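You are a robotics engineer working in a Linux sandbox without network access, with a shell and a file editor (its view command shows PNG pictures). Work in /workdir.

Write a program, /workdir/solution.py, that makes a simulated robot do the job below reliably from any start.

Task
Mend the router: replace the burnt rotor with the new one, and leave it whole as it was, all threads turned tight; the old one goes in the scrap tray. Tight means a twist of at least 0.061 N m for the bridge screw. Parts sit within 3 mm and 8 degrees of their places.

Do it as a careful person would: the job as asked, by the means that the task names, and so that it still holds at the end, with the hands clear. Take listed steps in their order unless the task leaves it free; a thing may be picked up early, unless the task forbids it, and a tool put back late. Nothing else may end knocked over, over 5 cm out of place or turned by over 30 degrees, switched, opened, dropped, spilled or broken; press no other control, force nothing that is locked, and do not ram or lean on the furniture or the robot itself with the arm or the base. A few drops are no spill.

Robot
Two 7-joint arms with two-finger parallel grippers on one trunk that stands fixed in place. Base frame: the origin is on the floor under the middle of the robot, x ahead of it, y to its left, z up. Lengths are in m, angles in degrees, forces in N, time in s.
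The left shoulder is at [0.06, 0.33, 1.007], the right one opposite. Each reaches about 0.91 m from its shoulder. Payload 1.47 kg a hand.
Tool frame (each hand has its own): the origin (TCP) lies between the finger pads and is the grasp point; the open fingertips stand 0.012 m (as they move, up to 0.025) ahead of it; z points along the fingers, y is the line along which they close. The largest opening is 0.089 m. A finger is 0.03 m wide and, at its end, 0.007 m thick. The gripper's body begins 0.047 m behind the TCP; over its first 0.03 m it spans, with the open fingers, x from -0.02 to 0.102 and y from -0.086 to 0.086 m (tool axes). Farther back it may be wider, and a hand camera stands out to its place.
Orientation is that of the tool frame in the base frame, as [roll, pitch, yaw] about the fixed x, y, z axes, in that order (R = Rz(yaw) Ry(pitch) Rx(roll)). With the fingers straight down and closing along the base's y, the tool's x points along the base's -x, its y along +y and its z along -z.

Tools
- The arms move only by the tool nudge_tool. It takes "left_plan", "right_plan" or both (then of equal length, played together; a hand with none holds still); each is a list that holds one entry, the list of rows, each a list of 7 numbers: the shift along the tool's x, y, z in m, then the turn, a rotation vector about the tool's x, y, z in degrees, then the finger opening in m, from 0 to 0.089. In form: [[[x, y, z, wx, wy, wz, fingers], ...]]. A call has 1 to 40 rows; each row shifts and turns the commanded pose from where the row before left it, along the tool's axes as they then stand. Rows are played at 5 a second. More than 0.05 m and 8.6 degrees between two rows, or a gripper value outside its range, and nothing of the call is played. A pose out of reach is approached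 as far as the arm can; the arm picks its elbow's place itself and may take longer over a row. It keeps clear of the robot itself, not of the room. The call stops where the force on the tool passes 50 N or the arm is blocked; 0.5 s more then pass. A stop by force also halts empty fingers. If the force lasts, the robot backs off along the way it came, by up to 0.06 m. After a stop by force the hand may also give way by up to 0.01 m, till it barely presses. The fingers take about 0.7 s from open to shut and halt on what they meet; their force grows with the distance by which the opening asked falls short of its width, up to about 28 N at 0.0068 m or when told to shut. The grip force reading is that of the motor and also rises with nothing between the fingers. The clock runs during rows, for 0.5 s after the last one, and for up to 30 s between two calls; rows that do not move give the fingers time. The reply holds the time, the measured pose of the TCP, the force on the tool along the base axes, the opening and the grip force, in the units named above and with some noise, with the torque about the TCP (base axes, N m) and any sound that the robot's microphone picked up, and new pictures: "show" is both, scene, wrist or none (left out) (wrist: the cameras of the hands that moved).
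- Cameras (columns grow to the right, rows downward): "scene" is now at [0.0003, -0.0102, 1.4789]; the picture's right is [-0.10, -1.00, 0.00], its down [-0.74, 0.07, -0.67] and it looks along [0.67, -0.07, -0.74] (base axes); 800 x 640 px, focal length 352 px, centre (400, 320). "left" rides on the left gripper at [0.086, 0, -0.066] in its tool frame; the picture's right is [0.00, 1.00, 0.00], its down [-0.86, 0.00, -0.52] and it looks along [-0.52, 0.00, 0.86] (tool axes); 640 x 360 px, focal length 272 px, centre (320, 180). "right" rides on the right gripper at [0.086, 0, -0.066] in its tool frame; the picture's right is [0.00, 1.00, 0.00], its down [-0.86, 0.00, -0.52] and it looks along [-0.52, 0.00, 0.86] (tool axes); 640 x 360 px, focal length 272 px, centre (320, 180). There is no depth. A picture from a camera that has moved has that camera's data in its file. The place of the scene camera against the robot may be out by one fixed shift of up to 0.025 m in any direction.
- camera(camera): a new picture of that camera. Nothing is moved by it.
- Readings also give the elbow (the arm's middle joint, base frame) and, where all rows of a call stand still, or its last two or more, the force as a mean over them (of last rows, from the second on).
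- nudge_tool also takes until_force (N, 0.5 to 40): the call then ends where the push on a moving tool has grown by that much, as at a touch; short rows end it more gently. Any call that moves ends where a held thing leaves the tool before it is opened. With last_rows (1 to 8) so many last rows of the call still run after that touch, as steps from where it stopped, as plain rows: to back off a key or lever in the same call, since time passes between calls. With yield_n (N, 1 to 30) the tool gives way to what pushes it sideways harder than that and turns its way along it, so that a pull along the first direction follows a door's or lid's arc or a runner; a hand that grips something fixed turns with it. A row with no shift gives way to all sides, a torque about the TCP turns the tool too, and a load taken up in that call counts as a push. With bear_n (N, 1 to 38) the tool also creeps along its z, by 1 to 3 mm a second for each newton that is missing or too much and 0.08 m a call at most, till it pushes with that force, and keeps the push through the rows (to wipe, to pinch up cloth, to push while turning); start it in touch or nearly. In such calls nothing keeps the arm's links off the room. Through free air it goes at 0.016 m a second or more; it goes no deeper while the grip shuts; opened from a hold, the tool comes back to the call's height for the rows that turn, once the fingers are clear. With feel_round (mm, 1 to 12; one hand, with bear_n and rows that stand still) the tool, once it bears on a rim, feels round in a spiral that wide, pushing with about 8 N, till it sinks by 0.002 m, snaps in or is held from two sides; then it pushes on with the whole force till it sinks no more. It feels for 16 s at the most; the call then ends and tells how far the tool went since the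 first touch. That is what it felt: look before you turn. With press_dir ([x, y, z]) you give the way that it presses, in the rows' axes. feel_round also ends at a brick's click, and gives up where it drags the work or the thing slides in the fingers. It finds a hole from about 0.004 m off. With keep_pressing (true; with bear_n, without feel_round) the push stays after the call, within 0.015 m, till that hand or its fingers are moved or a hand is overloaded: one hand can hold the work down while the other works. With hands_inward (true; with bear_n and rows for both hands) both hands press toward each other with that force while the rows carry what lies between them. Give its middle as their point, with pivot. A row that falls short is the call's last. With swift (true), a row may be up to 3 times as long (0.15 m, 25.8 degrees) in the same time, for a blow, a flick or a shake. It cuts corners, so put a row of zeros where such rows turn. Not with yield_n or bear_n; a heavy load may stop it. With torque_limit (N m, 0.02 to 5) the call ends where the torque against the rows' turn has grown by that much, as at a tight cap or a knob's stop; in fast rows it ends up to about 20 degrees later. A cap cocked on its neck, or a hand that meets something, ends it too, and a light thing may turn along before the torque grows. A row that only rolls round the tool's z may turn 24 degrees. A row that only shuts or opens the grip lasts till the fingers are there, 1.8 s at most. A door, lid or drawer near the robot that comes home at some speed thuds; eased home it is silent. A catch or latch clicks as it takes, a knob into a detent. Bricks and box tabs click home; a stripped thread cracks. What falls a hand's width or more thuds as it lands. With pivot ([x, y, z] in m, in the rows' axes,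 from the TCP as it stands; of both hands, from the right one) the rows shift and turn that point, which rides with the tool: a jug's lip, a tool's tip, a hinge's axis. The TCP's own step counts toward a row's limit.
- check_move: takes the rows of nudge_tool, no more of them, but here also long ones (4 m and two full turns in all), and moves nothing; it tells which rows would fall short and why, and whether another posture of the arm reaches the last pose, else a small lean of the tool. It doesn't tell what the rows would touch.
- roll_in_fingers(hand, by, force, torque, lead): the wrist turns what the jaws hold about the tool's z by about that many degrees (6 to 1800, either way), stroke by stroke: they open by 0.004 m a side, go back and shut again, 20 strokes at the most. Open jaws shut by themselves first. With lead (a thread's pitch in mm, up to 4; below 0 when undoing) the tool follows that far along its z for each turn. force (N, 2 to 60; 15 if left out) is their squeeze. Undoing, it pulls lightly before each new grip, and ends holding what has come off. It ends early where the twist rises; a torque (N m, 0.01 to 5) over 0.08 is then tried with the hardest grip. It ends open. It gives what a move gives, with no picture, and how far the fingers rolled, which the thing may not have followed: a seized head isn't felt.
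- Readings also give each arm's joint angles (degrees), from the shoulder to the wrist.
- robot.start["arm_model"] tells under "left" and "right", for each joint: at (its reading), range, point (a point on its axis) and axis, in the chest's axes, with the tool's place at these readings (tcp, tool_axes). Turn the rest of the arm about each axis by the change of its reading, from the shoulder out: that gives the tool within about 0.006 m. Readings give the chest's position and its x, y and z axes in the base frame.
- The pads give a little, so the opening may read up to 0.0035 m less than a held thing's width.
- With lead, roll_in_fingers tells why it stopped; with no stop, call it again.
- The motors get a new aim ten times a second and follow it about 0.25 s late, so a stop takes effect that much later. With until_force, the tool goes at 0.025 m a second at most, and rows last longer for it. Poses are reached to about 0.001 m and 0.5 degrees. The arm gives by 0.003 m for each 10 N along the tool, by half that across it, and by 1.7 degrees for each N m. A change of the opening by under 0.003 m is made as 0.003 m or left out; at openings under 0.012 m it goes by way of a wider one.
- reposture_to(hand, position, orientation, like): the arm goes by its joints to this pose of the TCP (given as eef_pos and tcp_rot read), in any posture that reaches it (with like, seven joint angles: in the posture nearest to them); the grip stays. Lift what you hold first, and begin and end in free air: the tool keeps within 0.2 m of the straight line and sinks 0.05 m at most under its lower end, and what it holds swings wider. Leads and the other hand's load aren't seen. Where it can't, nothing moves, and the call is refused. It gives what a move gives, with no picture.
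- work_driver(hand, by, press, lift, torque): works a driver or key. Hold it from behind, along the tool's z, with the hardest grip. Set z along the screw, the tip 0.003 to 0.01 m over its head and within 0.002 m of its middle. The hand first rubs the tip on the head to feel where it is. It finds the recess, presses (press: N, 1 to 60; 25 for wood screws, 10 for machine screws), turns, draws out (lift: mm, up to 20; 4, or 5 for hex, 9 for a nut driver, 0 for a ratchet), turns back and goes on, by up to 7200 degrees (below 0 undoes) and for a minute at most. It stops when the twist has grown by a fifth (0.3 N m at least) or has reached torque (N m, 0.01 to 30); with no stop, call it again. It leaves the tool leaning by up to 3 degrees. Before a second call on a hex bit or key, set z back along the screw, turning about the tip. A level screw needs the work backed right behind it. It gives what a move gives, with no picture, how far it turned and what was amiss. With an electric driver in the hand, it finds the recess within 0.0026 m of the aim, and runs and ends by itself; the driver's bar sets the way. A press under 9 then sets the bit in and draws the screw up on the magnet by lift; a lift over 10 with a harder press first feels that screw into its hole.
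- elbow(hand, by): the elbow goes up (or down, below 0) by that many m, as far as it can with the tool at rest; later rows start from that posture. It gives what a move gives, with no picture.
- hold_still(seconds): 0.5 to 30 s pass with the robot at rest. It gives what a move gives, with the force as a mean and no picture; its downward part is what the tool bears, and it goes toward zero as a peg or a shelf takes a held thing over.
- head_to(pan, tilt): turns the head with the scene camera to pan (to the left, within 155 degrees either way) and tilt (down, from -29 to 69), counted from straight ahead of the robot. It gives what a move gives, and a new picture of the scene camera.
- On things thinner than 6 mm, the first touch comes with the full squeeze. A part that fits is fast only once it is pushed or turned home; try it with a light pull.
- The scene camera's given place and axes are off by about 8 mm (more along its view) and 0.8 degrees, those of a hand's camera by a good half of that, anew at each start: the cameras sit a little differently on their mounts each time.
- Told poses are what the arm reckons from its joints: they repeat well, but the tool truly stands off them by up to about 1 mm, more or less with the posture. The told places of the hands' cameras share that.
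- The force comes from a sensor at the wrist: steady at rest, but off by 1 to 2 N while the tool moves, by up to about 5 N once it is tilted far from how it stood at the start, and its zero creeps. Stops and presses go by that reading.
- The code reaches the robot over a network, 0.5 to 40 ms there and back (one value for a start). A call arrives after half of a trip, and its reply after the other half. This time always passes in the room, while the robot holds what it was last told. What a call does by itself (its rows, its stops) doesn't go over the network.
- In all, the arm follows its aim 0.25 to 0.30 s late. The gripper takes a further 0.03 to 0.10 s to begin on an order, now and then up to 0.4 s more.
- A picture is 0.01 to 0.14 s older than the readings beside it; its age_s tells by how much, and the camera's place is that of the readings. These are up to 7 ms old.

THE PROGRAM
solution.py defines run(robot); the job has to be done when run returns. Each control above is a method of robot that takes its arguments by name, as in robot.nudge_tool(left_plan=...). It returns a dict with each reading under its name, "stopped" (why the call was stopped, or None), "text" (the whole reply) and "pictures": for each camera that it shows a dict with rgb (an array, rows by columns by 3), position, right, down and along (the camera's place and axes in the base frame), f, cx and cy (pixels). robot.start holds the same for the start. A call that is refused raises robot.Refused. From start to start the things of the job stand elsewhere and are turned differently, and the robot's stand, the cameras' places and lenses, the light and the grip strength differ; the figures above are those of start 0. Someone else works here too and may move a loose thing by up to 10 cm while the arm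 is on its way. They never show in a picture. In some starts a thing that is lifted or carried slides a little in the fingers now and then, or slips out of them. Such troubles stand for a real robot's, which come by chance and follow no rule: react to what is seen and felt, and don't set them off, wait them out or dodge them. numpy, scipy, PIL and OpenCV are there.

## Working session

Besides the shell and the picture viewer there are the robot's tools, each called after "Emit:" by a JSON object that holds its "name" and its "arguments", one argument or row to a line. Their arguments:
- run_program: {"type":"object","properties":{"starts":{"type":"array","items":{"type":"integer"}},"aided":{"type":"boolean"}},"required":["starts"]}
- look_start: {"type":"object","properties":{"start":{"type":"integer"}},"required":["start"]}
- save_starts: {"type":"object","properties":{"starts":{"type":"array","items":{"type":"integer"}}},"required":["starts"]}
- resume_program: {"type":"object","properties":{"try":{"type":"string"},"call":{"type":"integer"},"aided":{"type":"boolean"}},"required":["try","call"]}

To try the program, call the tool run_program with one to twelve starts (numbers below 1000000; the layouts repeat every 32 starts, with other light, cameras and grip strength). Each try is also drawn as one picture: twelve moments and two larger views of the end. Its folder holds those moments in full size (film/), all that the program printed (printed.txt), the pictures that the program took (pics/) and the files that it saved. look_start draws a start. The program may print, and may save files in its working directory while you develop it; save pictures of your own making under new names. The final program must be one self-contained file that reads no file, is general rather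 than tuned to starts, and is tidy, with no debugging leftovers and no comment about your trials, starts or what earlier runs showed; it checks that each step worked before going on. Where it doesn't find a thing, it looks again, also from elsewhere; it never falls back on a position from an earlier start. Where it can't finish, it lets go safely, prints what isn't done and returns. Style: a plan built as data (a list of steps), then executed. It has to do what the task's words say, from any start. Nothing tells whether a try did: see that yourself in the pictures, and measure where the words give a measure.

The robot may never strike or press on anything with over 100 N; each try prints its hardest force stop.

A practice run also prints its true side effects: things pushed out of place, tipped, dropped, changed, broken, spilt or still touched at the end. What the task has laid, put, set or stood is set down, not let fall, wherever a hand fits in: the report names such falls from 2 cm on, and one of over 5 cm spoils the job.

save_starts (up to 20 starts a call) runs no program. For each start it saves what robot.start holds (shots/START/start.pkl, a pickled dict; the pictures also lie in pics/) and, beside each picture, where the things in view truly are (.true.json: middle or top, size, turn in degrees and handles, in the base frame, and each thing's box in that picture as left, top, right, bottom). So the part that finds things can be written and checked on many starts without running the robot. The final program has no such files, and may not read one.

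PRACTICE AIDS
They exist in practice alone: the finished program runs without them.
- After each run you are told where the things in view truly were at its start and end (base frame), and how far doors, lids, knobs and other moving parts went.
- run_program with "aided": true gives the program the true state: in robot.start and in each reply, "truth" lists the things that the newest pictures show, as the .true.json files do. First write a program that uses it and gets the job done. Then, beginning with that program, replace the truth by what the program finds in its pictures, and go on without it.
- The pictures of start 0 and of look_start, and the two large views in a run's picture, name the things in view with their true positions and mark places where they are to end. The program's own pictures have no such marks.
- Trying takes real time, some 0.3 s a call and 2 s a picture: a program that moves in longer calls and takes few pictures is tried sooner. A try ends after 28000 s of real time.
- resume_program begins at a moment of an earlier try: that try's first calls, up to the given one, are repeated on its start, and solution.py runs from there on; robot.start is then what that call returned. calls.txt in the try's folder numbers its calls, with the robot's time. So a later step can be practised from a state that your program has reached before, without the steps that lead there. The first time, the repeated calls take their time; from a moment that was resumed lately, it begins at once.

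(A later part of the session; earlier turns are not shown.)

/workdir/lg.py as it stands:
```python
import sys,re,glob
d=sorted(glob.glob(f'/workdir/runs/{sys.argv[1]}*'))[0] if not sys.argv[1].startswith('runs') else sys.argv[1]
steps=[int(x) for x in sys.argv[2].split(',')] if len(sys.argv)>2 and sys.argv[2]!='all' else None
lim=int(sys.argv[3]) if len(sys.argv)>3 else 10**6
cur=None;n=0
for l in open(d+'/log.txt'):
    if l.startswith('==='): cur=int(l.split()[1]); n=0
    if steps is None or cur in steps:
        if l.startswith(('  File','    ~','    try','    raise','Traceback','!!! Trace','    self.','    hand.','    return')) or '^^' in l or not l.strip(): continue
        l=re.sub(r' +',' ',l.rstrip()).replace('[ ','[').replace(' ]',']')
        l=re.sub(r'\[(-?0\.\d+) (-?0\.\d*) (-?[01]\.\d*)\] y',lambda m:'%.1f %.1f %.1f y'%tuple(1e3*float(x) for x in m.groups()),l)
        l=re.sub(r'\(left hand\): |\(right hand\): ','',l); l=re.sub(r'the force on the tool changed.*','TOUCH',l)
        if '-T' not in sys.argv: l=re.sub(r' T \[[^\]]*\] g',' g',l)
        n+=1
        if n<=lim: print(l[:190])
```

View /workdir/runs/038_start48/film.png

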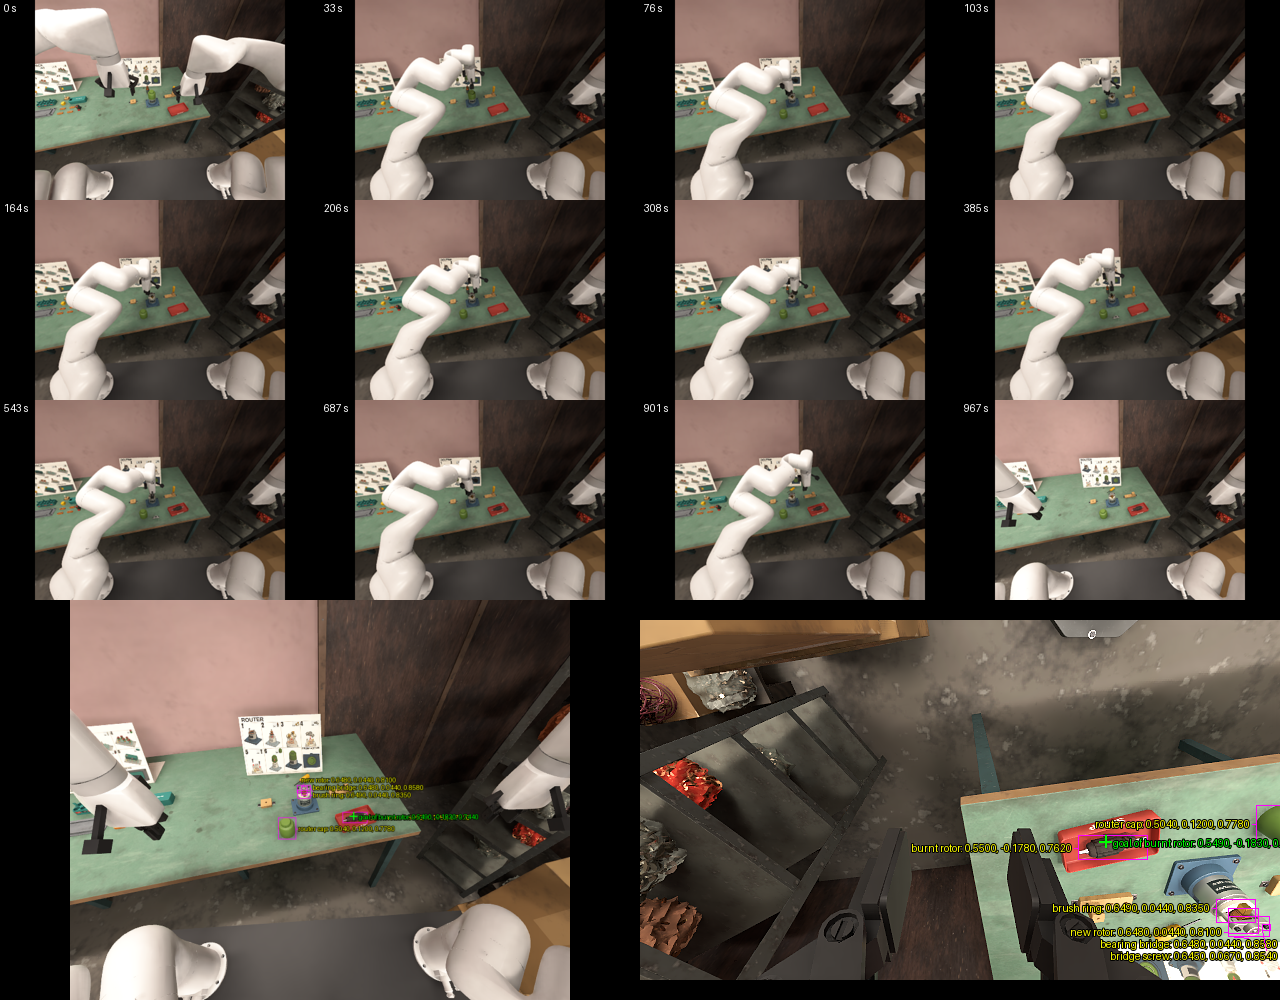

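```bash
cd /workdir && python lg.py 038_start45 6 60 | cut -c1-170; for r in 024_start21 026_start8 036_start45; do grep -B8 -A3 "left the tool; the comman$" runs/$r/log.txt | cut -c1-200 | sed 's/  */ /g' | head -14; echo; done
```

```text
=== 6 set the bridge aside (call 92, t 353)
 93 355.6 travel.move l n9 649.3 -5.7 950.3 y99 l0 e [-0.2 0.1 0.3] F [-0.9 0. 0.2] g 0.0435
 94 356.8 take.move l n3 649.7 -5.6 915.1 y99 l0 e [0.2 0.2 0.] F [-0.9 0.2 0.4] g 0.0435
 95 359.9 grasp.feel l n13 649.5 -6.1 876.3 y99 l0 e [0. -0.3 -0.4] F [-0.9 0.1 0.5] g 0.0435
 96 361.4 grasp.fingers l n4 649.6 -6.0 876.4 y99 l0 e [0.1 -0.2 -0.3] F [-0.7 0.3 0.7] g 0.0237
 T brush ring [(0.649, -0.006, 0.835, -81.0, 0)]
 T bearing bridge [(0.649, -0.005, 0.858, -81.0, 0)]
 T bridge screw [(0.645, 0.017, 0.859, 152.0, 0), (0.652, -0.029, 0.859, 159.0, 0)]
 T burnt rotor [(0.649, -0.006, 0.81, -81.0, 1)]
 picture p06_010.pkl
 GRASP bridge [-0.28 0.00 29.75 | 0.00 179.80 0.00] mount [0.07 1.00 -1.16 | 0.00 0.00 0.00]
 98 362.8 lift.feel l n13 649.2 -5.8 881.2 y99 l0 e [-0.3 0. -45.5] F [-0.5 0.2 -1.3] g 0.0237 4 TOUCH
 T bearing bridge [(0.648, -0.005, 0.863, -81.0, 0)]
 MISSED [0.08 0.26 4.55]
 99 363.9 lift.move l n3 649.7 -6.9 877.3 y99 l0 e [-0. -0.1 0.1] F [-0.8 0.3 0.] g 0.0237
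 T bearing bridge [(0.648, -0.006, 0.859, -81.0, 0)]
 T burnt rotor [(0.649, -0.006, 0.81, -81.0, 0)]
 100 365.2 lift.feel l n13 649.8 -7.1 883.3 y99 l0 e [0.1 -0.3 -43.4] F [-0.9 0.3 1.1] g 0.0237 4 TOUCH
 T bearing bridge [(0.649, -0.006, 0.865, -81.0, 7)]
 T bridge screw [(0.645, 0.017, 0.864, 153.0, 7), (0.652, -0.029, 0.859, 159.0, 0)]
 MISSED [-1.29 -0.13 6.65]
 101 366.3 lift.move l n3 649.9 -6.6 880.3 y99 l0 e [0.5 -1.8 1.] F [0.4 -2.1 3.5] g 0.0237
 T bearing bridge [(0.649, -0.006, 0.862, -81.0, 6)]
 T bridge screw [(0.645, 0.018, 0.861, 152.0, 6), (0.652, -0.029, 0.859, 159.0, 0)]
 102 367.3 lift.feel l n12 649.4 -6.8 881.3 y99 l0 e [0. -2. -45.4] F [-0.3 -1.7 2.2] g 0.0237 3 TOUCH
 T bearing bridge [(0.648, -0.006, 0.863, -81.0, 6)]
 T bridge screw [(0.645, 0.016, 0.861, 158.0, 5), (0.652, -0.029, 0.859, 159.0, 0)]
 T burnt rotor [(0.648, -0.006, 0.81, -81.0, 0)]
 MISSED [-0.93 0.22 4.65]
 103 368.4 lift.move l n3 649.3 -5.3 876.5 y99 l0 e [-0. -1.3 -0.8] F [0.4 -2.8 1.3] g 0.0237
 T bearing bridge [(0.648, -0.005, 0.858, -80.0, 0)]
 T bridge screw [(0.645, 0.017, 0.859, -174.0, 0), (0.652, -0.029, 0.859, 159.0, 0)]
 104 369.7 lift.feel l n13 649.1 -5.2 880.7 y99 l0 e [-0.2 -1.2 -46.] F [-0.2 -1.1 0.3] g 0.0237 4 TOUCH
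 T bearing bridge [(0.648, -0.005, 0.862, -80.0, 0)]
 MISSED [0.69 0.27 4.05]
 105 370.8 lift.move l n3 649.3 -5.2 877.3 y99 l0 e [-0. -1.9 0.6] F [-0.3 -3.3 0.5] g 0.0237
 T bearing bridge [(0.648, -0.005, 0.859, -80.0, 0)]
 106 372.0 lift.feel l n13 649.3 -5.0 881.5 y99 l0 e [-0. -1.7 -45.2] F [-0.1 -2.4 0.2] g 0.0237 4 TOUCH
 T bearing bridge [(0.648, -0.005, 0.863, -80.0, 0)]
 MISSED [0.86 0.04 4.85]
 107 373.2 lift.move l n3 649.5 -5.2 878.9 y99 l0 e [0.2 -2.4 1.4] F [-0.3 -3.1 1.1] g 0.0237
 T bearing bridge [(0.648, -0.005, 0.86, -80.0, 0)]
 108 374.4 lift.feel l n13 649.3 -5.1 881.6 y99 l0 e [0. -2.3 -45.1] F [-0.1 -2.7 -0.1] g 0.0237 3 TOUCH
 T bearing bridge [(0.648, -0.005, 0.863, -80.0, 0)]
 MISSED [0.76 0.05 4.95]
 109 375.5 lift.move l n3 649.6 -5.0 878.4 y99 l0 e [0.4 -2.8 0.8] F [2. -5.6 0.] g 0.0237
 T bearing bridge [(0.648, -0.005, 0.86, -80.0, 0)]
 110 376.8 lift.feel l n13 649.6 -5.0 881.7 y99 l0 e [0.4 -2.8 -45.] F [-0.3 -3.1 0.] g 0.0237 4 TOUCH
 T bearing bridge [(0.648, -0.005, 0.863, -81.0, 0)]
 MISSED [0.81 -0.26 5.05]
 111 377.9 lift.move l n3 649.3 -4.9 879.9 y99 l0 e [0.3 -3.2 2.2] F [0.7 -5.2 1.6] g 0.0237
 T bearing bridge [(0.648, -0.005, 0.861, -81.0, 0)]
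 112 378.8 lift.move l n2 649.2 -5.0 879.3 y99 l0 e [0.2 -3.3 1.6] F [3.3 -9. 2.] g 0.0237
 T bearing bridge [(0.648, -0.005, 0.86, -80.0, 1)]
!!! Trouble('the left hand fell short of its goal')
 113 380.1 back_off.fingers l n4 649.2 -5.0 879.3 y99 l-1 e [0. 0. 0.] F [3.2 -9.2 1.9] g 0.0237
 114 381.4 back_off.feel l n10 649.4 -4.6 882.0 y99 l-1 e [0.2 0.4 -37.3] F [-0.4 -1.7 0.1] g 0.0237 4 TOUCH
 T bearing bridge [(0.648, -0.005, 0.863, -81.0, 0)]
=== 6 set the bridge aside (call 114, t 381)
 115 383.2 travel.move l n8 603.9 -7.2 952.2 y99 l-0 e [102.4 2.8 2.2] F [-0.8 0.1 0.8] g 0.0 4 the held thing left the tool; the comman
 T brush ring [(0.648, -0.006, 0.835, -81.0, 0)]
 T bearing bridge [(0.648, -0.007, 0.858, -81.0, 0)]
 T bridge screw [(0.645, 0.017, 0.859, -142.0, 0), (0.652, -0.029, 0.859, 158.0, 0)]
 T burnt rotor [(0.648, -0.006, 0.81, -83.0, 1)]
!!! Trouble('stopped in row 4 the held thing left the tool; the commanded pose is now the measured one')
 116 384.5 back_off.fingers l n4 603.9 -7.1 952.5 y99 l-0 e [0. 0.1 0.3] F [-0.9 0.2 0.4] g 0.0
 117 387.1 back_off.feel l n10 604.0 -6.9 991.7 y99 l-0 e [0.1 0.3 -0.5] F [-0.9 0. 0.5] g 0.0
=== 6 set the bridge aside (call 117, t 387)
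 118 391.0 look_round.move l n17 525.0 -20.8 954.5 y10 l25 e [0. 0. -0.1] F [-0.6 -0.2 1.3] g 0.0
 picture p06_011.pkl
 120 395.0 look_round.move l n17 604.4 -7.2 954.9 y100 l0 e [0.6 -0.3 0.2] F [-0.8 0.1 0.5] g 0.0
 picture p06_012.pkl
 122 398.3 look_round.move l n14 604.0 -7.1 954.6 y190 l0 e [0.2 -0.2 -0.] F [-0.9 0.1 0.7] g 0.0
 picture p06_013.pkl
 124 402.1 look_round.move l n16 591.7 62.0 954.4 y280 l20 e [0.1 0. -0.2] F [-2.5 0.3 -0.1] g 0.0
 picture p06_014.pkl
 find bridge ('[812.04 -50.60 739.65 | 0.00 0.00 97.22]', 'support 0.26') 3.3s
 find bridge ('[802.06 -55.31 747.99 | 53.59 66.68 85.35]', 'support 0.36') 6.9s
 support locate 0.22 [812.04 -50.60 739.65 | 0.00 0.00 97.22]
 support locate 0.35 [802.06 -55.31 747.99 | 53.59 66.68 85.35]
 support locate 0.43 [649.47 -5.84 846.65 | 0.00 0.00 99.01]
 support locate 0.24 [813.49 -53.07 739.03 | 2.62 0.51 97.03]
 support locate 0.35 [803.81 -54.85 745.92 | 53.49 68.01 85.38]
 support locate 0.49 [649.76 -7.30 845.14 | -1.62 -2.25 98.53]
 126 418.8 travel.move l n27 649.4 -7.7 950.3 y99 l0 e [0.2 -0.3 0.3] F [-0.9 0.4 0.6] g 0.0444
 127 419.9 take.move l n3 648.9 -7.5 913.5 y99 l0 e [-0.3 -0.1 -0.] F [-0.9 0.2 0.6] g 0.0441
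 128 423.1 grasp.feel l n13 649.3 -7.6 874.4 y99 l0 e [0.1 -0.2 -0.7] F [-0.9 0.2 0.8] g 0.0444
 129 424.6 grasp.fingers l n4 649.3 -7.7 874.5 y99 l0 e [0.1 -0.3 -0.6] F [-1.1 0.1 0.9] g 0.0237
 picture p06_015.pkl
 GRASP bridge [-0.28 0.00 29.37 | 0.00 179.88 0.00] mount [-0.06 -0.42 -0.58 | 0.00 0.00 0.00]
 131 425.9 lift.feel l n13 649.1 -7.2 882.0 y99 l0 e [-0.1 0.2 -43.1] F [-1.2 0.6 1.8] g 0.0237 4 TOUCH
 T bearing bridge [(0.648, -0.007, 0.865, -81.0, 7)]
 T bridge screw [(0.645, 0.016, 0.859, -140.0, 3), (0.652, -0.03, 0.864, 158.0, 7)]
 T burnt rotor [(0.648, -0.007, 0.81, -83.0, 1)]
 MISSED [0.25 0.04 6.88]
 132 427.1 lift.move l n3 649.9 -7.6 879.5 y99 l0 e [0.6 0.7 1.5] F [-1.7 1.5 5.6] g 0.0237
 T bearing bridge [(0.649, -0.008, 0.863, -81.0, 6)]
 T bridge screw [(0.645, 0.016, 0.859, -135.0, 4), (0.652, -0.03, 0.862, 158.0, 8)]
 T burnt rotor [(0.649, -0.007, 0.81, -83.0, 1)]
 133 430.0 lift.feel l n12 649.5 -8.2 923.0 y99 l0 e [0.2 0.1 -2.1] F [-0.8 0.4 0.] g 0.0237
 T bearing bridge [(0.649, -0.008, 0.906, -81.0, 7)]
 T bridge screw [(0.644, 0.014, 0.9, -137.0, 6), (0.652, -0.03, 0.905, 157.0, 7)]
 T burnt rotor [(0.648, -0.007, 0.81, -84.0, 1)]
 134 432.2 travel.move l n7 501.6 -9.8 947.8 y99 l-0 e [0.1 0.3 -2.2] F [-1. 0.4 0.3] g 0.0237
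 T bearing bridge [(0.501, -0.009, 0.931, -81.0, 7)]
 T bridge screw [(0.496, 0.013, 0.925, -137.0, 7), (0.504, -0.031, 0.93, 157.0, 7)]
 picture p06_016.pkl
 support look_in_hand 0.36
 support look_in_hand 0.30
 HELD bridge change [0.03 -0.00 -0.20 | -0.00 2.64 0.00]
 136 433.9 put_down.move l n5 501.5 -9.9 792.8 y99 l-0 e [-0. 0.2 -1.2] F [-1. 0.3 0.1] g 0.0237
 T bearing bridge [(0.5, -0.01, 0.776, -81.0, 7)]
 T bridge screw [(0.496, 0.013, 0.77, -136.0, 7), (0.504, -0.032, 0.775, 158.0, 7)]
 137 437.9 put_down.feel l n24 501.5 -10.4 770.4 y99 l-0 e [-0. -0.3 11.4] F [-0.8 0. 0.8] g 0.0237 17 TOUCH
 T bearing bridge [(0.501, -0.01, 0.754, -81.0, 7)]
 T bridge screw [(0.496, 0.012, 0.751, -136.0, 3), (0.504, -0.032, 0.753, 158.0, 7)]
 138 439.4 let_go.fingers l n4 501.5 -10.4 770.4 y99 l-0 e [-0. -0.3 0.] F [-0.9 0.1 0.7] g 0.0417
 T bearing bridge [(0.5, -0.009, 0.751, -81.0, 0)]
 T bridge screw [(0.497, 0.014, 0.751, -138.0, 13), (0.504, -0.032, 0.75, 158.0, 0)]
 139 440.9 release.move l n5 501.2 -9.6 820.3 y99 l-0 e [-0.3 0.5 -0.1] F [-0.8 0. 0.4] g 0.0411
 picture p06_017.pkl
 support release 0.57
 223 527.1 settle.move l n2 [0.4672 0.2066 0.7799] y98 l0 e [-0.9 0.1 -0.4] F [0.4 0.1 0. ] T [-0.01 0.06 0. ] g 0.0461 
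 224 528.9 grasp.fingers l n4 [0.4685 0.2062 0.7808] y98 l0 e [ 0.4 -0.3 0.5] F [ 0.8 -0.4 0.7] T [ 0.06 0.06 -0.01] g 0.0239 
 T bearing bridge [(0.468, 0.208, 0.751, -82.0, 1)]
 T bridge screw [(0.464, 0.231, 0.75, 161.0, 0), (0.471, 0.186, 0.751, 159.0, 0)]
 225 530.5 pick_up.move l n5 [0.4689 0.2063 0.8003] y98 l0 e [ 0.8 -0.2 0. ] F [ 0.4 0.2 -0.3] T [-0.03 0.06 0. ] g 0.0239 
 T bearing bridge [(0.468, 0.208, 0.771, -82.0, 1)]
 T bridge screw [(0.465, 0.231, 0.767, 161.0, 1), (0.471, 0.186, 0.767, 159.0, 1)]
=== 18 put the bridge on (call 225, t 530)
 226 532.1 travel.move l n11 [0.4929 0.1567 0.9498] y99 l-0 e [-55.6 114.1 0.5] F [0.6 0. 0.4] T [-0.01 0.08 0. ] g 0.0 thud 6 (left hand): the held thing left the tool; the comma
 T bearing bridge [(0.474, 0.209, 0.751, -80.0, 76)]
 T bridge screw [(0.472, 0.231, 0.75, 136.0, 76), (0.481, 0.186, 0.749, 107.0, 76)]
!!! Traceback (most recent call last):

 T bearing bridge [(0.469, 0.262, 0.751, -81.0, 0)]
 T bridge screw [(0.466, 0.284, 0.75, 159.0, 0), (0.473, 0.239, 0.751, 154.0, 11)]
 picture p17_037.pkl
 HELD bridge was [-0.59 0.00 20.00 | -0.00 179.70 0.00] change [0.56 0.00 0.08 | 0.00 -0.98 0.00] 
 204 521.7 pick_up.move l n5 [0.4691 0.261 0.798 ] y99 l0 e [ 0.6 -0.1 -0.6] F [ 0. -0.1 -0.3] T [ 0.03 0. -0.02] g 0.0239 
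 T bearing bridge [(0.469, 0.262, 0.771, -81.0, 0)]
 T bridge screw [(0.466, 0.285, 0.768, 159.0, 0), (0.473, 0.24, 0.768, 155.0, 0)]
=== 18 put the bridge on (call 204, t 522)
 205 523.1 travel.move l n11 [0.4737 0.2512 0.9465] y99 l-0 e [-74.9 158.3 -1.1] F [-0.3 0.1 0.4] T [ 0.01 -0.05 -0.02] g 0.0 5 (left hand): the held thing left the tool; the comman
 T bearing bridge [(0.463, 0.261, 0.751, -83.0, 0)]
 T bridge screw [(0.461, 0.285, 0.75, -159.0, 0), (0.465, 0.238, 0.751, 155.0, 8)]
!!! Traceback (most recent call last):

 118 378.5 set_down.move l n5 [0.59 0.1938 0.8206] y99 l1 e [ 0.5 -0.2 0.1] F [-0.8 0.1 0.5] T [-0.01 -0.13 0. ] g 0.0741 
 picture p10_015.pkl
=== 11 draw the burnt rotor out (call 119, t 378)
 120 381.5 travel.move l n12 [ 0.6492 -0.0056 0.9491] y99 l0 e [-0.3 0.2 0.2] F [-0.8 0.3 0.5] T [-0.04 -0.13 0. ] g 0.0408 
 121 382.6 grasp.move l n3 [ 0.6489 -0.0063 0.8879] y99 l0 e [-0.6 -0.5 0. ] F [-0.7 0.2 0.2] T [-0.03 -0.12 0. ] g 0.0408 
 122 385.1 grasp.feel l n10 [ 0.6494 -0.0061 0.8576] y99 l0 e [-0.1 -0.3 -0.2] F [-1. 0.1 0.6] T [-0.02 -0.17 0. ] g 0.0408 
 123 386.9 grasp.fingers l n4 [ 0.6494 -0.006 0.8585] y99 l0 e [-0.1 -0.2 0.7] F [-1.2 0.1 0.5] T [-0.01 -0.14 0. ] g 0.0228 
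 124 388.6 take_out.feel l n6 [ 0.649 -0.0056 0.8667] y99 l0 e [-0.5 0.2 -3.1] F [-0.6 0. -7. ] T [-0.11 -0.18 -0.01] g 0.0228 
 125 390.7 take_out.move l n13 [ 0.6499 -0.0059 0.9138] y99 l0 e [ 0.4 -0.1 -26.1] F [-0.8 0.3 0.4] T [-0.05 -0.13 0.02] g 0.0 8 (left hand): the held thing left the tool; the comm
!!! Traceback (most recent call last):
 File "solution.py", line 1086, in wrapped
 try: return step(job,*a)
```

```bash
cd /workdir && for r in runs/036_start*; do echo $r; grep -A14 "=== .*bridge" $r/log.txt | grep -E "take_out|T bridge screw" | head -5 | cut -c1-170 | sed 's/  */ /g'; done 2>/dev/null | head -80; grep -n "def undo_screw" -A32 old/src_036/d_job.py; grep -n "def take_out" -A16 old/src_036/d_job.py
```

```text
runs/036_start36
runs/036_start37
 94 340.5 take_out.feel l n6 [ 0.5479 -0.0058 0.8885] y99 l0 e [-0. 0.3 0.2] F [-0.3 -0.4 -0.3] T [ 0.03 -0.05 0.01] g 0.0238 
 95 341.8 take_out.move l n4 [ 0.548 -0.0057 0.9023] y99 l0 e [0.1 0.4 0. ] F [-0.1 -0.2 -0.4] T [0.02 0.01 0. ] g 0.0238 
 T bridge screw [(0.545, 0.016, 0.917, 141.0, 0), (0.552, -0.029, 0.917, 163.0, 0)]
 T bridge screw [(0.453, 0.173, 0.917, 141.0, 0), (0.46, 0.127, 0.917, 163.0, 0)]
 T bridge screw [(0.452, 0.173, 0.761, 141.0, 0), (0.459, 0.128, 0.761, 163.0, 0)]
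runs/036_start38
 94 345.6 take_out.feel l n6 [ 0.6486 -0.0055 0.8885] y99 l0 e [0.2 0. 0.1] F [-0.4 0.3 -0.5] T [-0.02 -0.08 0. ] g 0.0235 
 95 347.0 take_out.move l n4 [ 0.6485 -0.0057 0.9023] y99 l0 e [ 0.1 -0.2 -0.1] F [ 0.1 0.6 -0.7] T [-0.08 0.02 0. ] g 0.0235 
 T bridge screw [(0.645, 0.017, 0.917, 160.0, 1), (0.652, -0.029, 0.917, 152.0, 1)]
 T bridge screw [(0.469, -0.007, 0.916, 160.0, 1), (0.476, -0.053, 0.916, 152.0, 1)]
 T bridge screw [(0.468, -0.007, 0.758, 160.0, 1), (0.475, -0.053, 0.758, 152.0, 1)]
runs/036_start42
 94 342.3 take_out.feel l n6 [0.5487 0.0452 0.8895] y99 l0 e [-0.4 0.3 0.8] F [-0.2 -0.3 -0.6] T [ 0.02 -0.04 0.01] g 0.0236 
 95 343.6 take_out.move l n4 [0.5492 0.0451 0.903 ] y99 l0 e [0.1 0.2 0.3] F [ 0. -0.5 -0.7] T [0.07 0. 0.01] g 0.0236 
 T bridge screw [(0.545, 0.066, 0.916, 149.0, 0), (0.552, 0.021, 0.916, 170.0, 0)]
 T bridge screw [(0.353, 0.043, 0.916, 149.0, 0), (0.36, -0.003, 0.916, 170.0, 0)]
 T bridge screw [(0.352, 0.044, 0.76, 150.0, 0), (0.359, -0.001, 0.76, 170.0, 0)]
runs/036_start45
 94 341.4 take_out.feel l n6 [ 0.6495 -0.0059 0.8894] y99 l0 e [-0. -0.1 0.5] F [-0.7 0.2 -0.1] T [-0.04 -0.14 -0.01] g 0.0237 
 95 342.7 take_out.move l n4 [ 0.6498 -0.006 0.903 ] y99 l0 e [ 0.3 -0.2 0.1] F [-0.7 0.1 -0.3] T [-0.02 -0.12 -0.01] g 0.0237 
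 T bridge screw [(0.645, 0.017, 0.917, 167.0, 0), (0.652, -0.029, 0.917, 155.0, 0)]
 T bridge screw [(0.485, 0.014, 0.916, 167.0, 0), (0.492, -0.032, 0.916, 155.0, 0)]
 T bridge screw [(0.484, 0.014, 0.759, 167.0, 0), (0.491, -0.032, 0.759, 155.0, 0)]
runs/036_start47
 94 344.1 take_out.feel l n6 [0.5485 0.0938 0.8891] y99 l0 e [ 0.2 -0. 0.4] F [-0.5 0.4 -0.3] T [-0.07 -0.09 -0.01] g 0.0236 
 95 345.4 take_out.move l n4 [0.5486 0.0934 0.903 ] y99 l0 e [ 0.3 -0.4 0.3] F [-0.5 0.5 -0.2] T [-0.1 -0.09 -0.02] g 0.0236 
 T bridge screw [(0.545, 0.117, 0.916, 162.0, 0), (0.553, 0.071, 0.916, 163.0, 0)]
 T bridge screw [(0.386, 0.085, 0.916, 162.0, 0), (0.393, 0.039, 0.916, 163.0, 0)]
 T bridge screw [(0.384, 0.085, 0.76, 161.0, 0), (0.391, 0.039, 0.76, 163.0, 0)]
runs/036_start48
 94 344.8 take_out.feel l n6 [0.6486 0.0453 0.8885] y99 l0 e [0.2 0.1 0.2] F [ 0.3 0.3 -0.5] T [-0.02 0.04 0.01] g 0.0236 
 95 346.2 take_out.move l n4 [0.6486 0.0455 0.9021] y99 l0 e [ 0.2 0.3 -0.2] F [ 0. -0.1 -0.6] T [0.03 0.01 0.01] g 0.0236 
 T bridge screw [(0.645, 0.067, 0.917, 159.0, 0), (0.652, 0.021, 0.917, 160.0, 0)]
 T bridge screw [(0.558, 0.235, 0.916, 159.0, 0), (0.565, 0.189, 0.916, 160.0, 0)]
 T bridge screw [(0.557, 0.236, 0.759, 159.0, 0), (0.564, 0.19, 0.759, 160.0, 0)]
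runs/036_start50
 94 346.7 take_out.feel l n6 [ 0.5987 -0.006 0.889 ] y99 l0 e [-0.1 0.2 -0.2] F [ 0.7 0.2 -0.5] T [-0.02 0.08 0.01] g 0.0235 
 95 348.1 take_out.move l n4 [ 0.5992 -0.0061 0.9031] y99 l0 e [ 0.4 0.1 -0.1] F [ 0.1 -0.1 -0.8] T [0.02 0.03 0.01] g 0.0235 
 T bridge screw [(0.595, 0.017, 0.916, 164.0, 0), (0.602, -0.029, 0.916, 153.0, 0)]
 T bridge screw [(0.423, 0.025, 0.916, 164.0, 0), (0.43, -0.021, 0.916, 153.0, 0)]
 T bridge screw [(0.422, 0.026, 0.759, 164.0, 0), (0.429, -0.02, 0.759, 153.0, 0)]
runs/036_start51
 94 345.0 take_out.feel l n6 [0.6488 0.0441 0.8888] y99 l0 e [-0. -0.1 0.2] F [ 0.5 -0.8 -0.7] T [0.11 0.04 0.01] g 0.0238 
 95 346.4 take_out.move l n4 [0.6486 0.0443 0.9031] y99 l0 e [-0.2 0.1 0.5] F [ 0.2 -0.8 -0.6] T [0.12 0.03 0. ] g 0.0238 
 T bridge screw [(0.645, 0.067, 0.917, 145.0, 0), (0.652, 0.021, 0.917, 163.0, 0)]
 T bridge screw [(0.489, 0.039, 0.916, 145.0, 0), (0.496, -0.007, 0.916, 163.0, 0)]
 T bridge screw [(0.488, 0.039, 0.759, 145.0, 0), (0.495, -0.007, 0.759, 164.0, 0)]
runs/036_start52
 94 339.8 take_out.feel l n6 [ 0.5479 -0.0061 0.889 ] y99 l0 e [-0.5 -0. 0.3] F [-0.1 -0.2 -0.3] T [ 0.02 -0.03 0. ] g 0.0235 
 95 341.2 take_out.move l n4 [ 0.5479 -0.0059 0.9027] y99 l0 e [-0.5 0.2 -0. ] F [-0.3 0.1 -0.3] T [-0.01 -0.04 0. ] g 0.0235 
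 T bridge screw [(0.545, 0.017, 0.917, 175.0, 0), (0.552, -0.029, 0.917, 156.0, 0)]
 T bridge screw [(0.409, 0.22, 0.916, 175.0, 0), (0.416, 0.175, 0.916, 156.0, 0)]
 T bridge screw [(0.409, 0.222, 0.76, 175.0, 0), (0.416, 0.176, 0.76, 156.0, 0)]
runs/036_start54
 94 344.5 take_out.feel l n6 [ 0.5484 -0.0564 0.8878] y99 l0 e [-0.2 -0.1 -0.7] F [-0.2 -0.3 -0.4] T [ 0.03 -0.04 0.01] g 0.0237 
 95 345.9 take_out.move l n4 [ 0.5483 -0.0567 0.9021] y99 l0 e [-0.3 -0.4 -0.4] F [-0.2 -0.1 -0.4] T [ 0.02 -0.03 -0.01] g 0.0237 
 T bridge screw [(0.545, -0.033, 0.917, 155.0, 1), (0.552, -0.079, 0.917, 165.0, 1)]
 T bridge screw [(0.46, 0.111, 0.916, 155.0, 1), (0.467, 0.065, 0.916, 165.0, 1)]
 T bridge screw [(0.46, 0.111, 0.759, 155.0, 1), (0.467, 0.065, 0.759, 165.0, 1)]
runs/036_start55
 94 344.4 take_out.feel l n6 [0.648 0.0446 0.8888] y99 l0 e [-0.1 0.5 0.3] F [ 0. -0.1 -0.4] T [-0.02 0.01 -0.01] g 0.0234 
 95 345.7 take_out.move l n4 [0.6481 0.0447 0.9027] y99 l0 e [-0. 0.6 0.2] F [ 0.3 0. -0.5] T [-0.01 0.06 -0.01] g 0.0234 
 T bridge screw [(0.645, 0.067, 0.917, 164.0, 0), (0.652, 0.021, 0.917, 165.0, 0)]
 T bridge screw [(0.437, 0.243, 0.917, 164.0, 0), (0.444, 0.197, 0.916, 165.0, 0)]
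 T bridge screw [(0.436, 0.244, 0.759, 163.0, 0), (0.443, 0.199, 0.759, 165.0, 0)]
333:    def undo_screw(self, side):
334-        for strokes in (40, 8, 8):
335-            self.twirl(side, strokes, 1)
336-            if not self.thread_holds():
337-                return
338-        raise Trouble('the screw does not come out')
339-
340-    def run_screw_in(self, side):
341-        hand = self.left
342-        self.reach_screw(side)
343-        hand.feel(-0.016, 2)
344-        hand.fingers(SHUT)
345-        hand.fingers(SCREW_GAP)
346-        for _ in range(4):
347-            self.twirl(side, 8, -1)
348-            if self.thread_holds():
349-                return self.twirl(side, 36, -1)
350-        raise Trouble('the screw does not catch in its thread')
351-
352-    # ------------------------------------------------------------ the driver
353-
354-    def head(self, side):
355-        """The frame on top of a screw's head, with the yaw of the hand that holds the driver."""
356-        return upright(self.screws[side] + HEAD * UP, bearing(origin(self.router) - self.right.shoulder) - 180)
357-
358-    def take_driver(self):
359-        hand, place = self.right, self.places[DRIVER]
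360-        self.withdraw(self.left)
361-        yaw = yaw_of(self.head(1), -160)
362-        stands = [(self.head(side), yaw + SWING * i) for side in BOTH for i in BOTH] + [(place @ frame(0.15 * UP), yaw)]
363-        lean = next((lean for lean in range(-20, -60, -5)
364-                     if all(hand.spare_reach(self.grip_pose(DRIVER, *stand, lean)) > 0.01 for stand in stands)), -60)
365-        hand.opening = 0.046
150:    def take_out(self, thing):
151-        hand, yaw = self.left, yaw_of(self.router)
152-        hand.opening = min(thing.width + 0.018, WIDE)
153-        self.travel(hand, self.grip_pose(thing, self.seat(thing), yaw))
154-        self.grasp(hand, thing, yaw)
155-        if hand.feel(0.012, 30 if thing is CAP else 12, 2 * MM):
156-            raise Trouble(f'the {thing.name} does not come off')
157-        hand.move(raised(hand.goal, thing.entry - 0.004), step=0.006)
158-        self.travel(hand, hand.goal, thing.grip + thing.depth)
159-        self.look_in_hand(hand, thing)
160-
161-    def set_down(self, thing):
162-        hand, spot = self.left, self.free_spot(thing)
163-        self.travel(hand, self.carry_pose(origin(spot), yaw_of(spot)), thing.grip + thing.depth)
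164-        self.look_in_hand(hand, thing)
165-        hand.move(self.carry_pose(origin(spot) + 0.012 * UP, yaw_of(spot)))
166-        if not hand.feel(-0.022, 2.5):
```

```bash
cd /workdir && python lg.py 038_start45 3,5 40 | cut -c1-170; python lg.py 038_start48 5,6 50 | cut -c1-170
```

```text
=== 3 undo the first screw (call 42, t 89)
 43 91.2 twirl.move l n9 649.2 26.4 885.7 y69 l0 e [-0.2 0.2 0.2] F [-0.4 0.2 -0.1] g 0.0123
 44 101.3 undo_screw.twirl l n40 649.6 25.9 885.3 y69 l0 e [0.2 -0.3 -0.2] F [-0.3 0.2 0.] g 0.0123
 45 111.9 undo_screw.twirl l n40 649.8 25.9 885.4 y69 l0 e [0.4 -0.3 -0.1] F [-0.1 0.4 0.3] g 0.0129
 46 122.0 undo_screw.twirl l n40 650.1 26.5 885.5 y69 l0 e [0.7 0.3 0.] F [-0.2 0.2 -0.1] g 0.0129
 47 132.1 undo_screw.twirl l n40 649.8 26.3 885.7 y69 l0 e [0.4 0.1 0.2] F [-0.2 0.3 0.2] g 0.0129
 48 142.2 undo_screw.twirl l n40 649.6 25.4 885.5 y69 l0 e [0.2 -0.8 0.] F [-0.2 0.2 0.1] g 0.0129
 49 152.4 undo_screw.twirl l n40 649.1 25.9 885.4 y69 l0 e [-0.3 -0.3 -0.1] F [-0.3 0.2 0.1] g 0.0129
 50 162.7 undo_screw.twirl l n40 649.1 25.5 885.9 y69 l0 e [-0.3 -0.7 0.4] F [-0.4 0.1 0.] g 0.0129
 51 172.6 undo_screw.twirl l n40 649.4 26.7 885.4 y69 l0 e [-0. 0.5 -0.1] F [-0.2 0.3 0.] g 0.0129
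 52 182.7 undo_screw.twirl l n40 649.8 26.5 885.9 y69 l0 e [0.4 0.3 0.4] F [-0.4 0.1 0.1] g 0.0129
 53 192.9 undo_screw.twirl l n40 649.4 26.2 885.3 y69 l0 e [-0. 0. -0.2] F [-0.4 0.1 0.1] g 0.0129
 54 194.4 thread_holds.fingers l n4 649.4 26.2 885.3 y69 l0 e [-0. 0. -0.2] F [-0.4 0.1 0.2] g 0.0081
 55 196.3 thread_holds.feel l n7 649.3 25.9 892.5 y69 l0 e [-0.1 -0.3 0.] F [-0.5 0. -0.1] g 0.0081
 56 198.4 thread_holds.move l n8 649.5 26.1 885.5 y69 l0 e [0.1 -0.1 0.] F [-1.3 0.6 0.8] g 0.0081
 57 200.0 thread_holds.fingers l n4 649.5 26.1 885.5 y69 l0 e [0.1 -0.1 0.] F [-0.5 -0.1 0.2] g 0.0129
=== 5 undo the second screw (call 77, t 243)
 78 245.3 twirl.move l n9 649.2 -38.1 885.3 y69 l0 e [-0.3 -0.2 -0.1] F [-0.3 0.1 0.1] g 0.0123
 79 255.5 undo_screw.twirl l n40 649.4 -38.3 885.2 y69 l0 e [-0.1 -0.4 -0.2] F [-0.5 0.1 0.] g 0.0123
 80 265.6 undo_screw.twirl l n40 649.4 -38.2 885.4 y69 l0 e [-0.1 -0.3 0.] F [-0.3 0.2 0.1] g 0.0129
 81 275.5 undo_screw.twirl l n40 649.3 -38.2 885.2 y69 l0 e [-0.2 -0.3 -0.2] F [-0.5 0.1 0.4] g 0.0129
 82 285.8 undo_screw.twirl l n40 649.6 -38.0 885.2 y69 l0 e [0.1 -0.1 -0.2] F [-0.3 0.3 0.1] g 0.0129
 83 296.0 undo_screw.twirl l n40 649.3 -38.0 885.5 y69 l0 e [-0.2 -0.1 0.1] F [-0.6 0.1 0.1] g 0.0129
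 84 306.1 undo_screw.twirl l n40 649.7 -37.5 885.7 y69 l0 e [0.2 0.4 0.3] F [-0.6 0.2 0.4] g 0.0129
 85 315.8 undo_screw.twirl l n40 649.1 -38.0 885.4 y69 l0 e [-0.4 -0.1 0.] F [-0.7 0.1 0.3] g 0.0129
 86 325.9 undo_screw.twirl l n40 649.5 -38.4 885.7 y69 l0 e [-0. -0.5 0.3] F [-0.8 0. 0.2] g 0.0129
 87 336.1 undo_screw.twirl l n40 649.2 -38.1 885.4 y69 l0 e [-0.3 -0.2 0.] F [-0.8 0.2 0.2] g 0.0129
 88 346.2 undo_screw.twirl l n40 649.7 -37.9 885.3 y69 l0 e [0.2 -0. -0.1] F [-0.8 0.1 0.4] g 0.0129
 89 347.7 thread_holds.fingers l n4 649.6 -37.9 885.3 y69 l0 e [0.1 -0. -0.1] F [-0.7 0.1 0.4] g 0.0081
 90 349.6 thread_holds.feel l n7 649.3 -38.0 892.3 y69 l0 e [-0.2 -0.1 -0.1] F [-0.9 0.1 0.2] g 0.0081
 91 351.8 thread_holds.move l n8 649.3 -38.0 885.3 y69 l0 e [-0.2 -0.1 -0.1] F [-1.9 0.6 0.4] g 0.0081
 92 353.3 thread_holds.fingers l n4 649.3 -38.0 885.3 y69 l0 e [-0.2 -0.1 -0.1] F [-0.8 0.1 0.4] g 0.0129
=== 5 undo the second screw (call 72, t 234)
 73 236.8 twirl.move l n9 648.6 12.5 884.4 y69 l0 e [-0. -0.5 -0.6] F [0. 0.2 0.2] g 0.0132
 74 247.0 undo_screw.twirl l n40 648.5 12.8 884.4 y69 l0 e [-0.1 -0.2 -0.6] F [0. 0. 0.2] g 0.0137
 75 257.4 undo_screw.twirl l n40 648.5 12.8 884.3 y69 l0 e [-0.1 -0.2 -0.7] F [0. -0.1 0.6] g 0.0132
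 76 267.5 undo_screw.twirl l n40 648.7 13.4 884.8 y69 l0 e [0.1 0.4 -0.2] F [0.1 0.1 0.2] g 0.0127
 77 277.7 undo_screw.twirl l n40 648.7 12.7 884.6 y69 l0 e [0.1 -0.3 -0.4] F [-0.1 0.5 0.4] g 0.0127
 78 287.9 undo_screw.twirl l n40 648.8 12.6 884.6 y69 l0 e [0.2 -0.4 -0.4] F [0. -0.3 0.2] g 0.0127
 79 298.2 undo_screw.twirl l n40 648.4 12.8 884.6 y69 l0 e [-0.2 -0.2 -0.4] F [0. 0.1 -0.1] g 0.0127
 80 308.4 undo_screw.twirl l n40 648.6 13.0 884.6 y69 l0 e [-0. 0. -0.4] F [0.1 0. 0.1] g 0.0127
 81 318.7 undo_screw.twirl l n40 648.5 12.8 884.7 y69 l0 e [-0.1 -0.2 -0.3] F [-0.2 0.3 -0.1] g 0.0127
 82 328.9 undo_screw.twirl l n40 648.5 12.8 885.1 y69 l0 e [-0.1 -0.2 0.1] F [-0.1 0. -0.1] g 0.0127
 83 339.1 undo_screw.twirl l n40 648.9 13.1 884.7 y69 l0 e [0.3 0.1 -0.3] F [0. 0. -0.1] g 0.0127
 84 340.6 thread_holds.fingers l n4 648.9 13.1 884.8 y69 l0 e [0.3 0.1 -0.2] F [-0.3 0.2 0.] g 0.0079
 85 342.6 thread_holds.feel l n7 648.7 12.9 891.9 y69 l0 e [0.1 -0.1 -0.1] F [-0.2 0. -0.2] g 0.0079
 86 344.8 thread_holds.move l n8 648.5 13.0 884.8 y69 l0 e [-0.1 0. -0.2] F [-1.3 0.3 -0.1] g 0.0079
 87 346.4 thread_holds.fingers l n4 648.5 13.0 884.8 y69 l0 e [-0.1 0. -0.2] F [-0.1 0. 0.] g 0.0127
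=== 6 set the bridge aside (call 87, t 346)
 88 348.7 travel.move l n9 648.9 45.6 949.8 y99 l0 e [0.4 0.6 -0.2] F [-0.1 0.1 0.] g 0.0437
 89 349.9 take.move l n3 648.2 45.0 914.5 y99 l0 e [-0.3 -0. -0.] F [-0.1 0. 0.3] g 0.0437
 90 353.1 grasp.feel l n13 648.1 44.6 875.7 y99 l0 e [-0.4 -0.4 -0.4] F [0. 0. -0.1] g 0.0437
 91 354.6 grasp.fingers l n4 648.2 45.1 876.2 y99 l0 e [-0.3 0.1 0.] F [0.3 0.2 0.] g 0.0236
 T bearing bridge [(0.648, 0.044, 0.859, -80.0, 0)]
 T bridge screw [(0.645, 0.067, 0.859, 159.0, 0), (0.652, 0.021, 0.859, 158.0, 0)]
 picture p06_010.pkl
 GRASP bridge [0.06 0.00 30.05 | 0.00 179.90 0.00] mount [0.07 0.88 1.97 | 0.00 0.00 0.00]
 93 356.0 lift.feel l n13 648.0 45.5 880.2 y99 l0 e [-0.5 0.5 -46.] F [-0.1 0.1 -1.3] g 0.0236 4 TOUCH
 T bearing bridge [(0.648, 0.044, 0.863, -80.0, 0)]
 MISSED [0.54 0.37 4.05]
 94 357.2 lift.move l n3 648.5 44.6 876.0 y99 l0 e [-0.2 0.4 -0.2] F [-1.1 0.6 -0.9] g 0.0236
 T bearing bridge [(0.649, 0.043, 0.858, -80.0, 0)]
 T burnt rotor [(0.649, 0.044, 0.81, -81.0, 1)]
 95 358.4 lift.feel l n13 648.7 44.4 880.2 y99 l0 e [-0. 0.2 -46.] F [0.3 0.1 -1.6] g 0.0236 4 TOUCH
 T bearing bridge [(0.649, 0.043, 0.863, -80.0, 0)]
 MISSED [-0.65 -0.14 4.05]
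 96 359.6 lift.move l n3 648.6 45.7 876.3 y99 l0 e [0. -0.4 0.1] F [-0.4 -0.2 -0.6] g 0.0236
 T bearing bridge [(0.649, 0.044, 0.859, -80.0, 0)]
 T burnt rotor [(0.649, 0.044, 0.81, -81.0, 0)]
 97 360.9 lift.feel l n13 648.3 45.9 881.1 y99 l0 e [-0.3 -0.2 -45.1] F [-0.1 0. -0.4] g 0.0236 4 TOUCH
 T bearing bridge [(0.648, 0.044, 0.863, -80.0, 4)]
 T bridge screw [(0.644, 0.067, 0.862, 158.0, 2), (0.652, 0.021, 0.859, 158.0, 0)]
 T burnt rotor [(0.648, 0.044, 0.81, -81.0, 0)]
 MISSED [0.89 0.01 4.95]
 98 362.1 lift.move l n3 648.7 44.5 877.1 y99 l0 e [-0.2 1.1 0.] F [-1.4 2.5 1.8] g 0.0236
 T bearing bridge [(0.649, 0.043, 0.859, -80.0, 3)]
 T bridge screw [(0.645, 0.067, 0.859, 157.0, 0), (0.652, 0.021, 0.859, 158.0, 0)]
 T burnt rotor [(0.649, 0.044, 0.81, -81.0, 1)]
 99 363.4 lift.feel l n13 649.3 43.5 883.6 y99 l0 e [0.4 0.1 -42.5] F [-0.2 0.3 1.2] g 0.0236 4 TOUCH
 T bearing bridge [(0.649, 0.043, 0.866, -80.0, 9)]
 T bridge screw [(0.645, 0.067, 0.866, 157.0, 9), (0.653, 0.021, 0.86, 156.0, 6)]
 T burnt rotor [(0.649, 0.043, 0.81, -81.0, 1)]
 MISSED [-1.64 -0.59 7.45]
 100 364.6 lift.move l n3 648.5 44.1 879.2 y99 l0 e [0.1 -0.7 -0.4] F [0.6 -0.5 2.5] g 0.0236
 T bearing bridge [(0.648, 0.043, 0.861, -80.0, 7)]
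 T bridge screw [(0.644, 0.066, 0.861, 156.0, 2), (0.652, 0.021, 0.859, 157.0, 0)]
 T burnt rotor [(0.648, 0.043, 0.81, -81.0, 1)]
 101 365.8 lift.feel l n12 647.6 44.8 878.5 y99 l0 e [-0.8 0. -47.7] F [0.4 -0.3 -0.5] g 0.0236 3 TOUCH
 T bearing bridge [(0.648, 0.044, 0.861, -80.0, 5)]
 T bridge screw [(0.644, 0.066, 0.862, 169.0, 15), (0.652, 0.022, 0.859, 174.0, 0)]
 T burnt rotor [(0.648, 0.044, 0.81, -82.0, 0)]
 MISSED [-0.08 0.88 2.35]
 102 367.0 lift.move l n3 648.6 45.9 877.2 y99 l0 e [0.1 -0.8 1.] F [-1. -1.6 1.8] g 0.0236
 T bearing bridge [(0.649, 0.045, 0.859, -80.0, 3)]
 T bridge screw [(0.645, 0.066, 0.862, 171.0, 13), (0.652, 0.022, 0.859, 174.0, 0)]
 103 370.1 lift.feel l n13 648.6 46.6 926.5 y99 l0 e [0.1 -0.1 0.3] F [0.1 0. -0.5] g 0.0236
 T brush ring [(0.649, 0.044, 0.835, -81.0, 0)]
 T bearing bridge [(0.649, 0.045, 0.909, -80.0, 3)]
```

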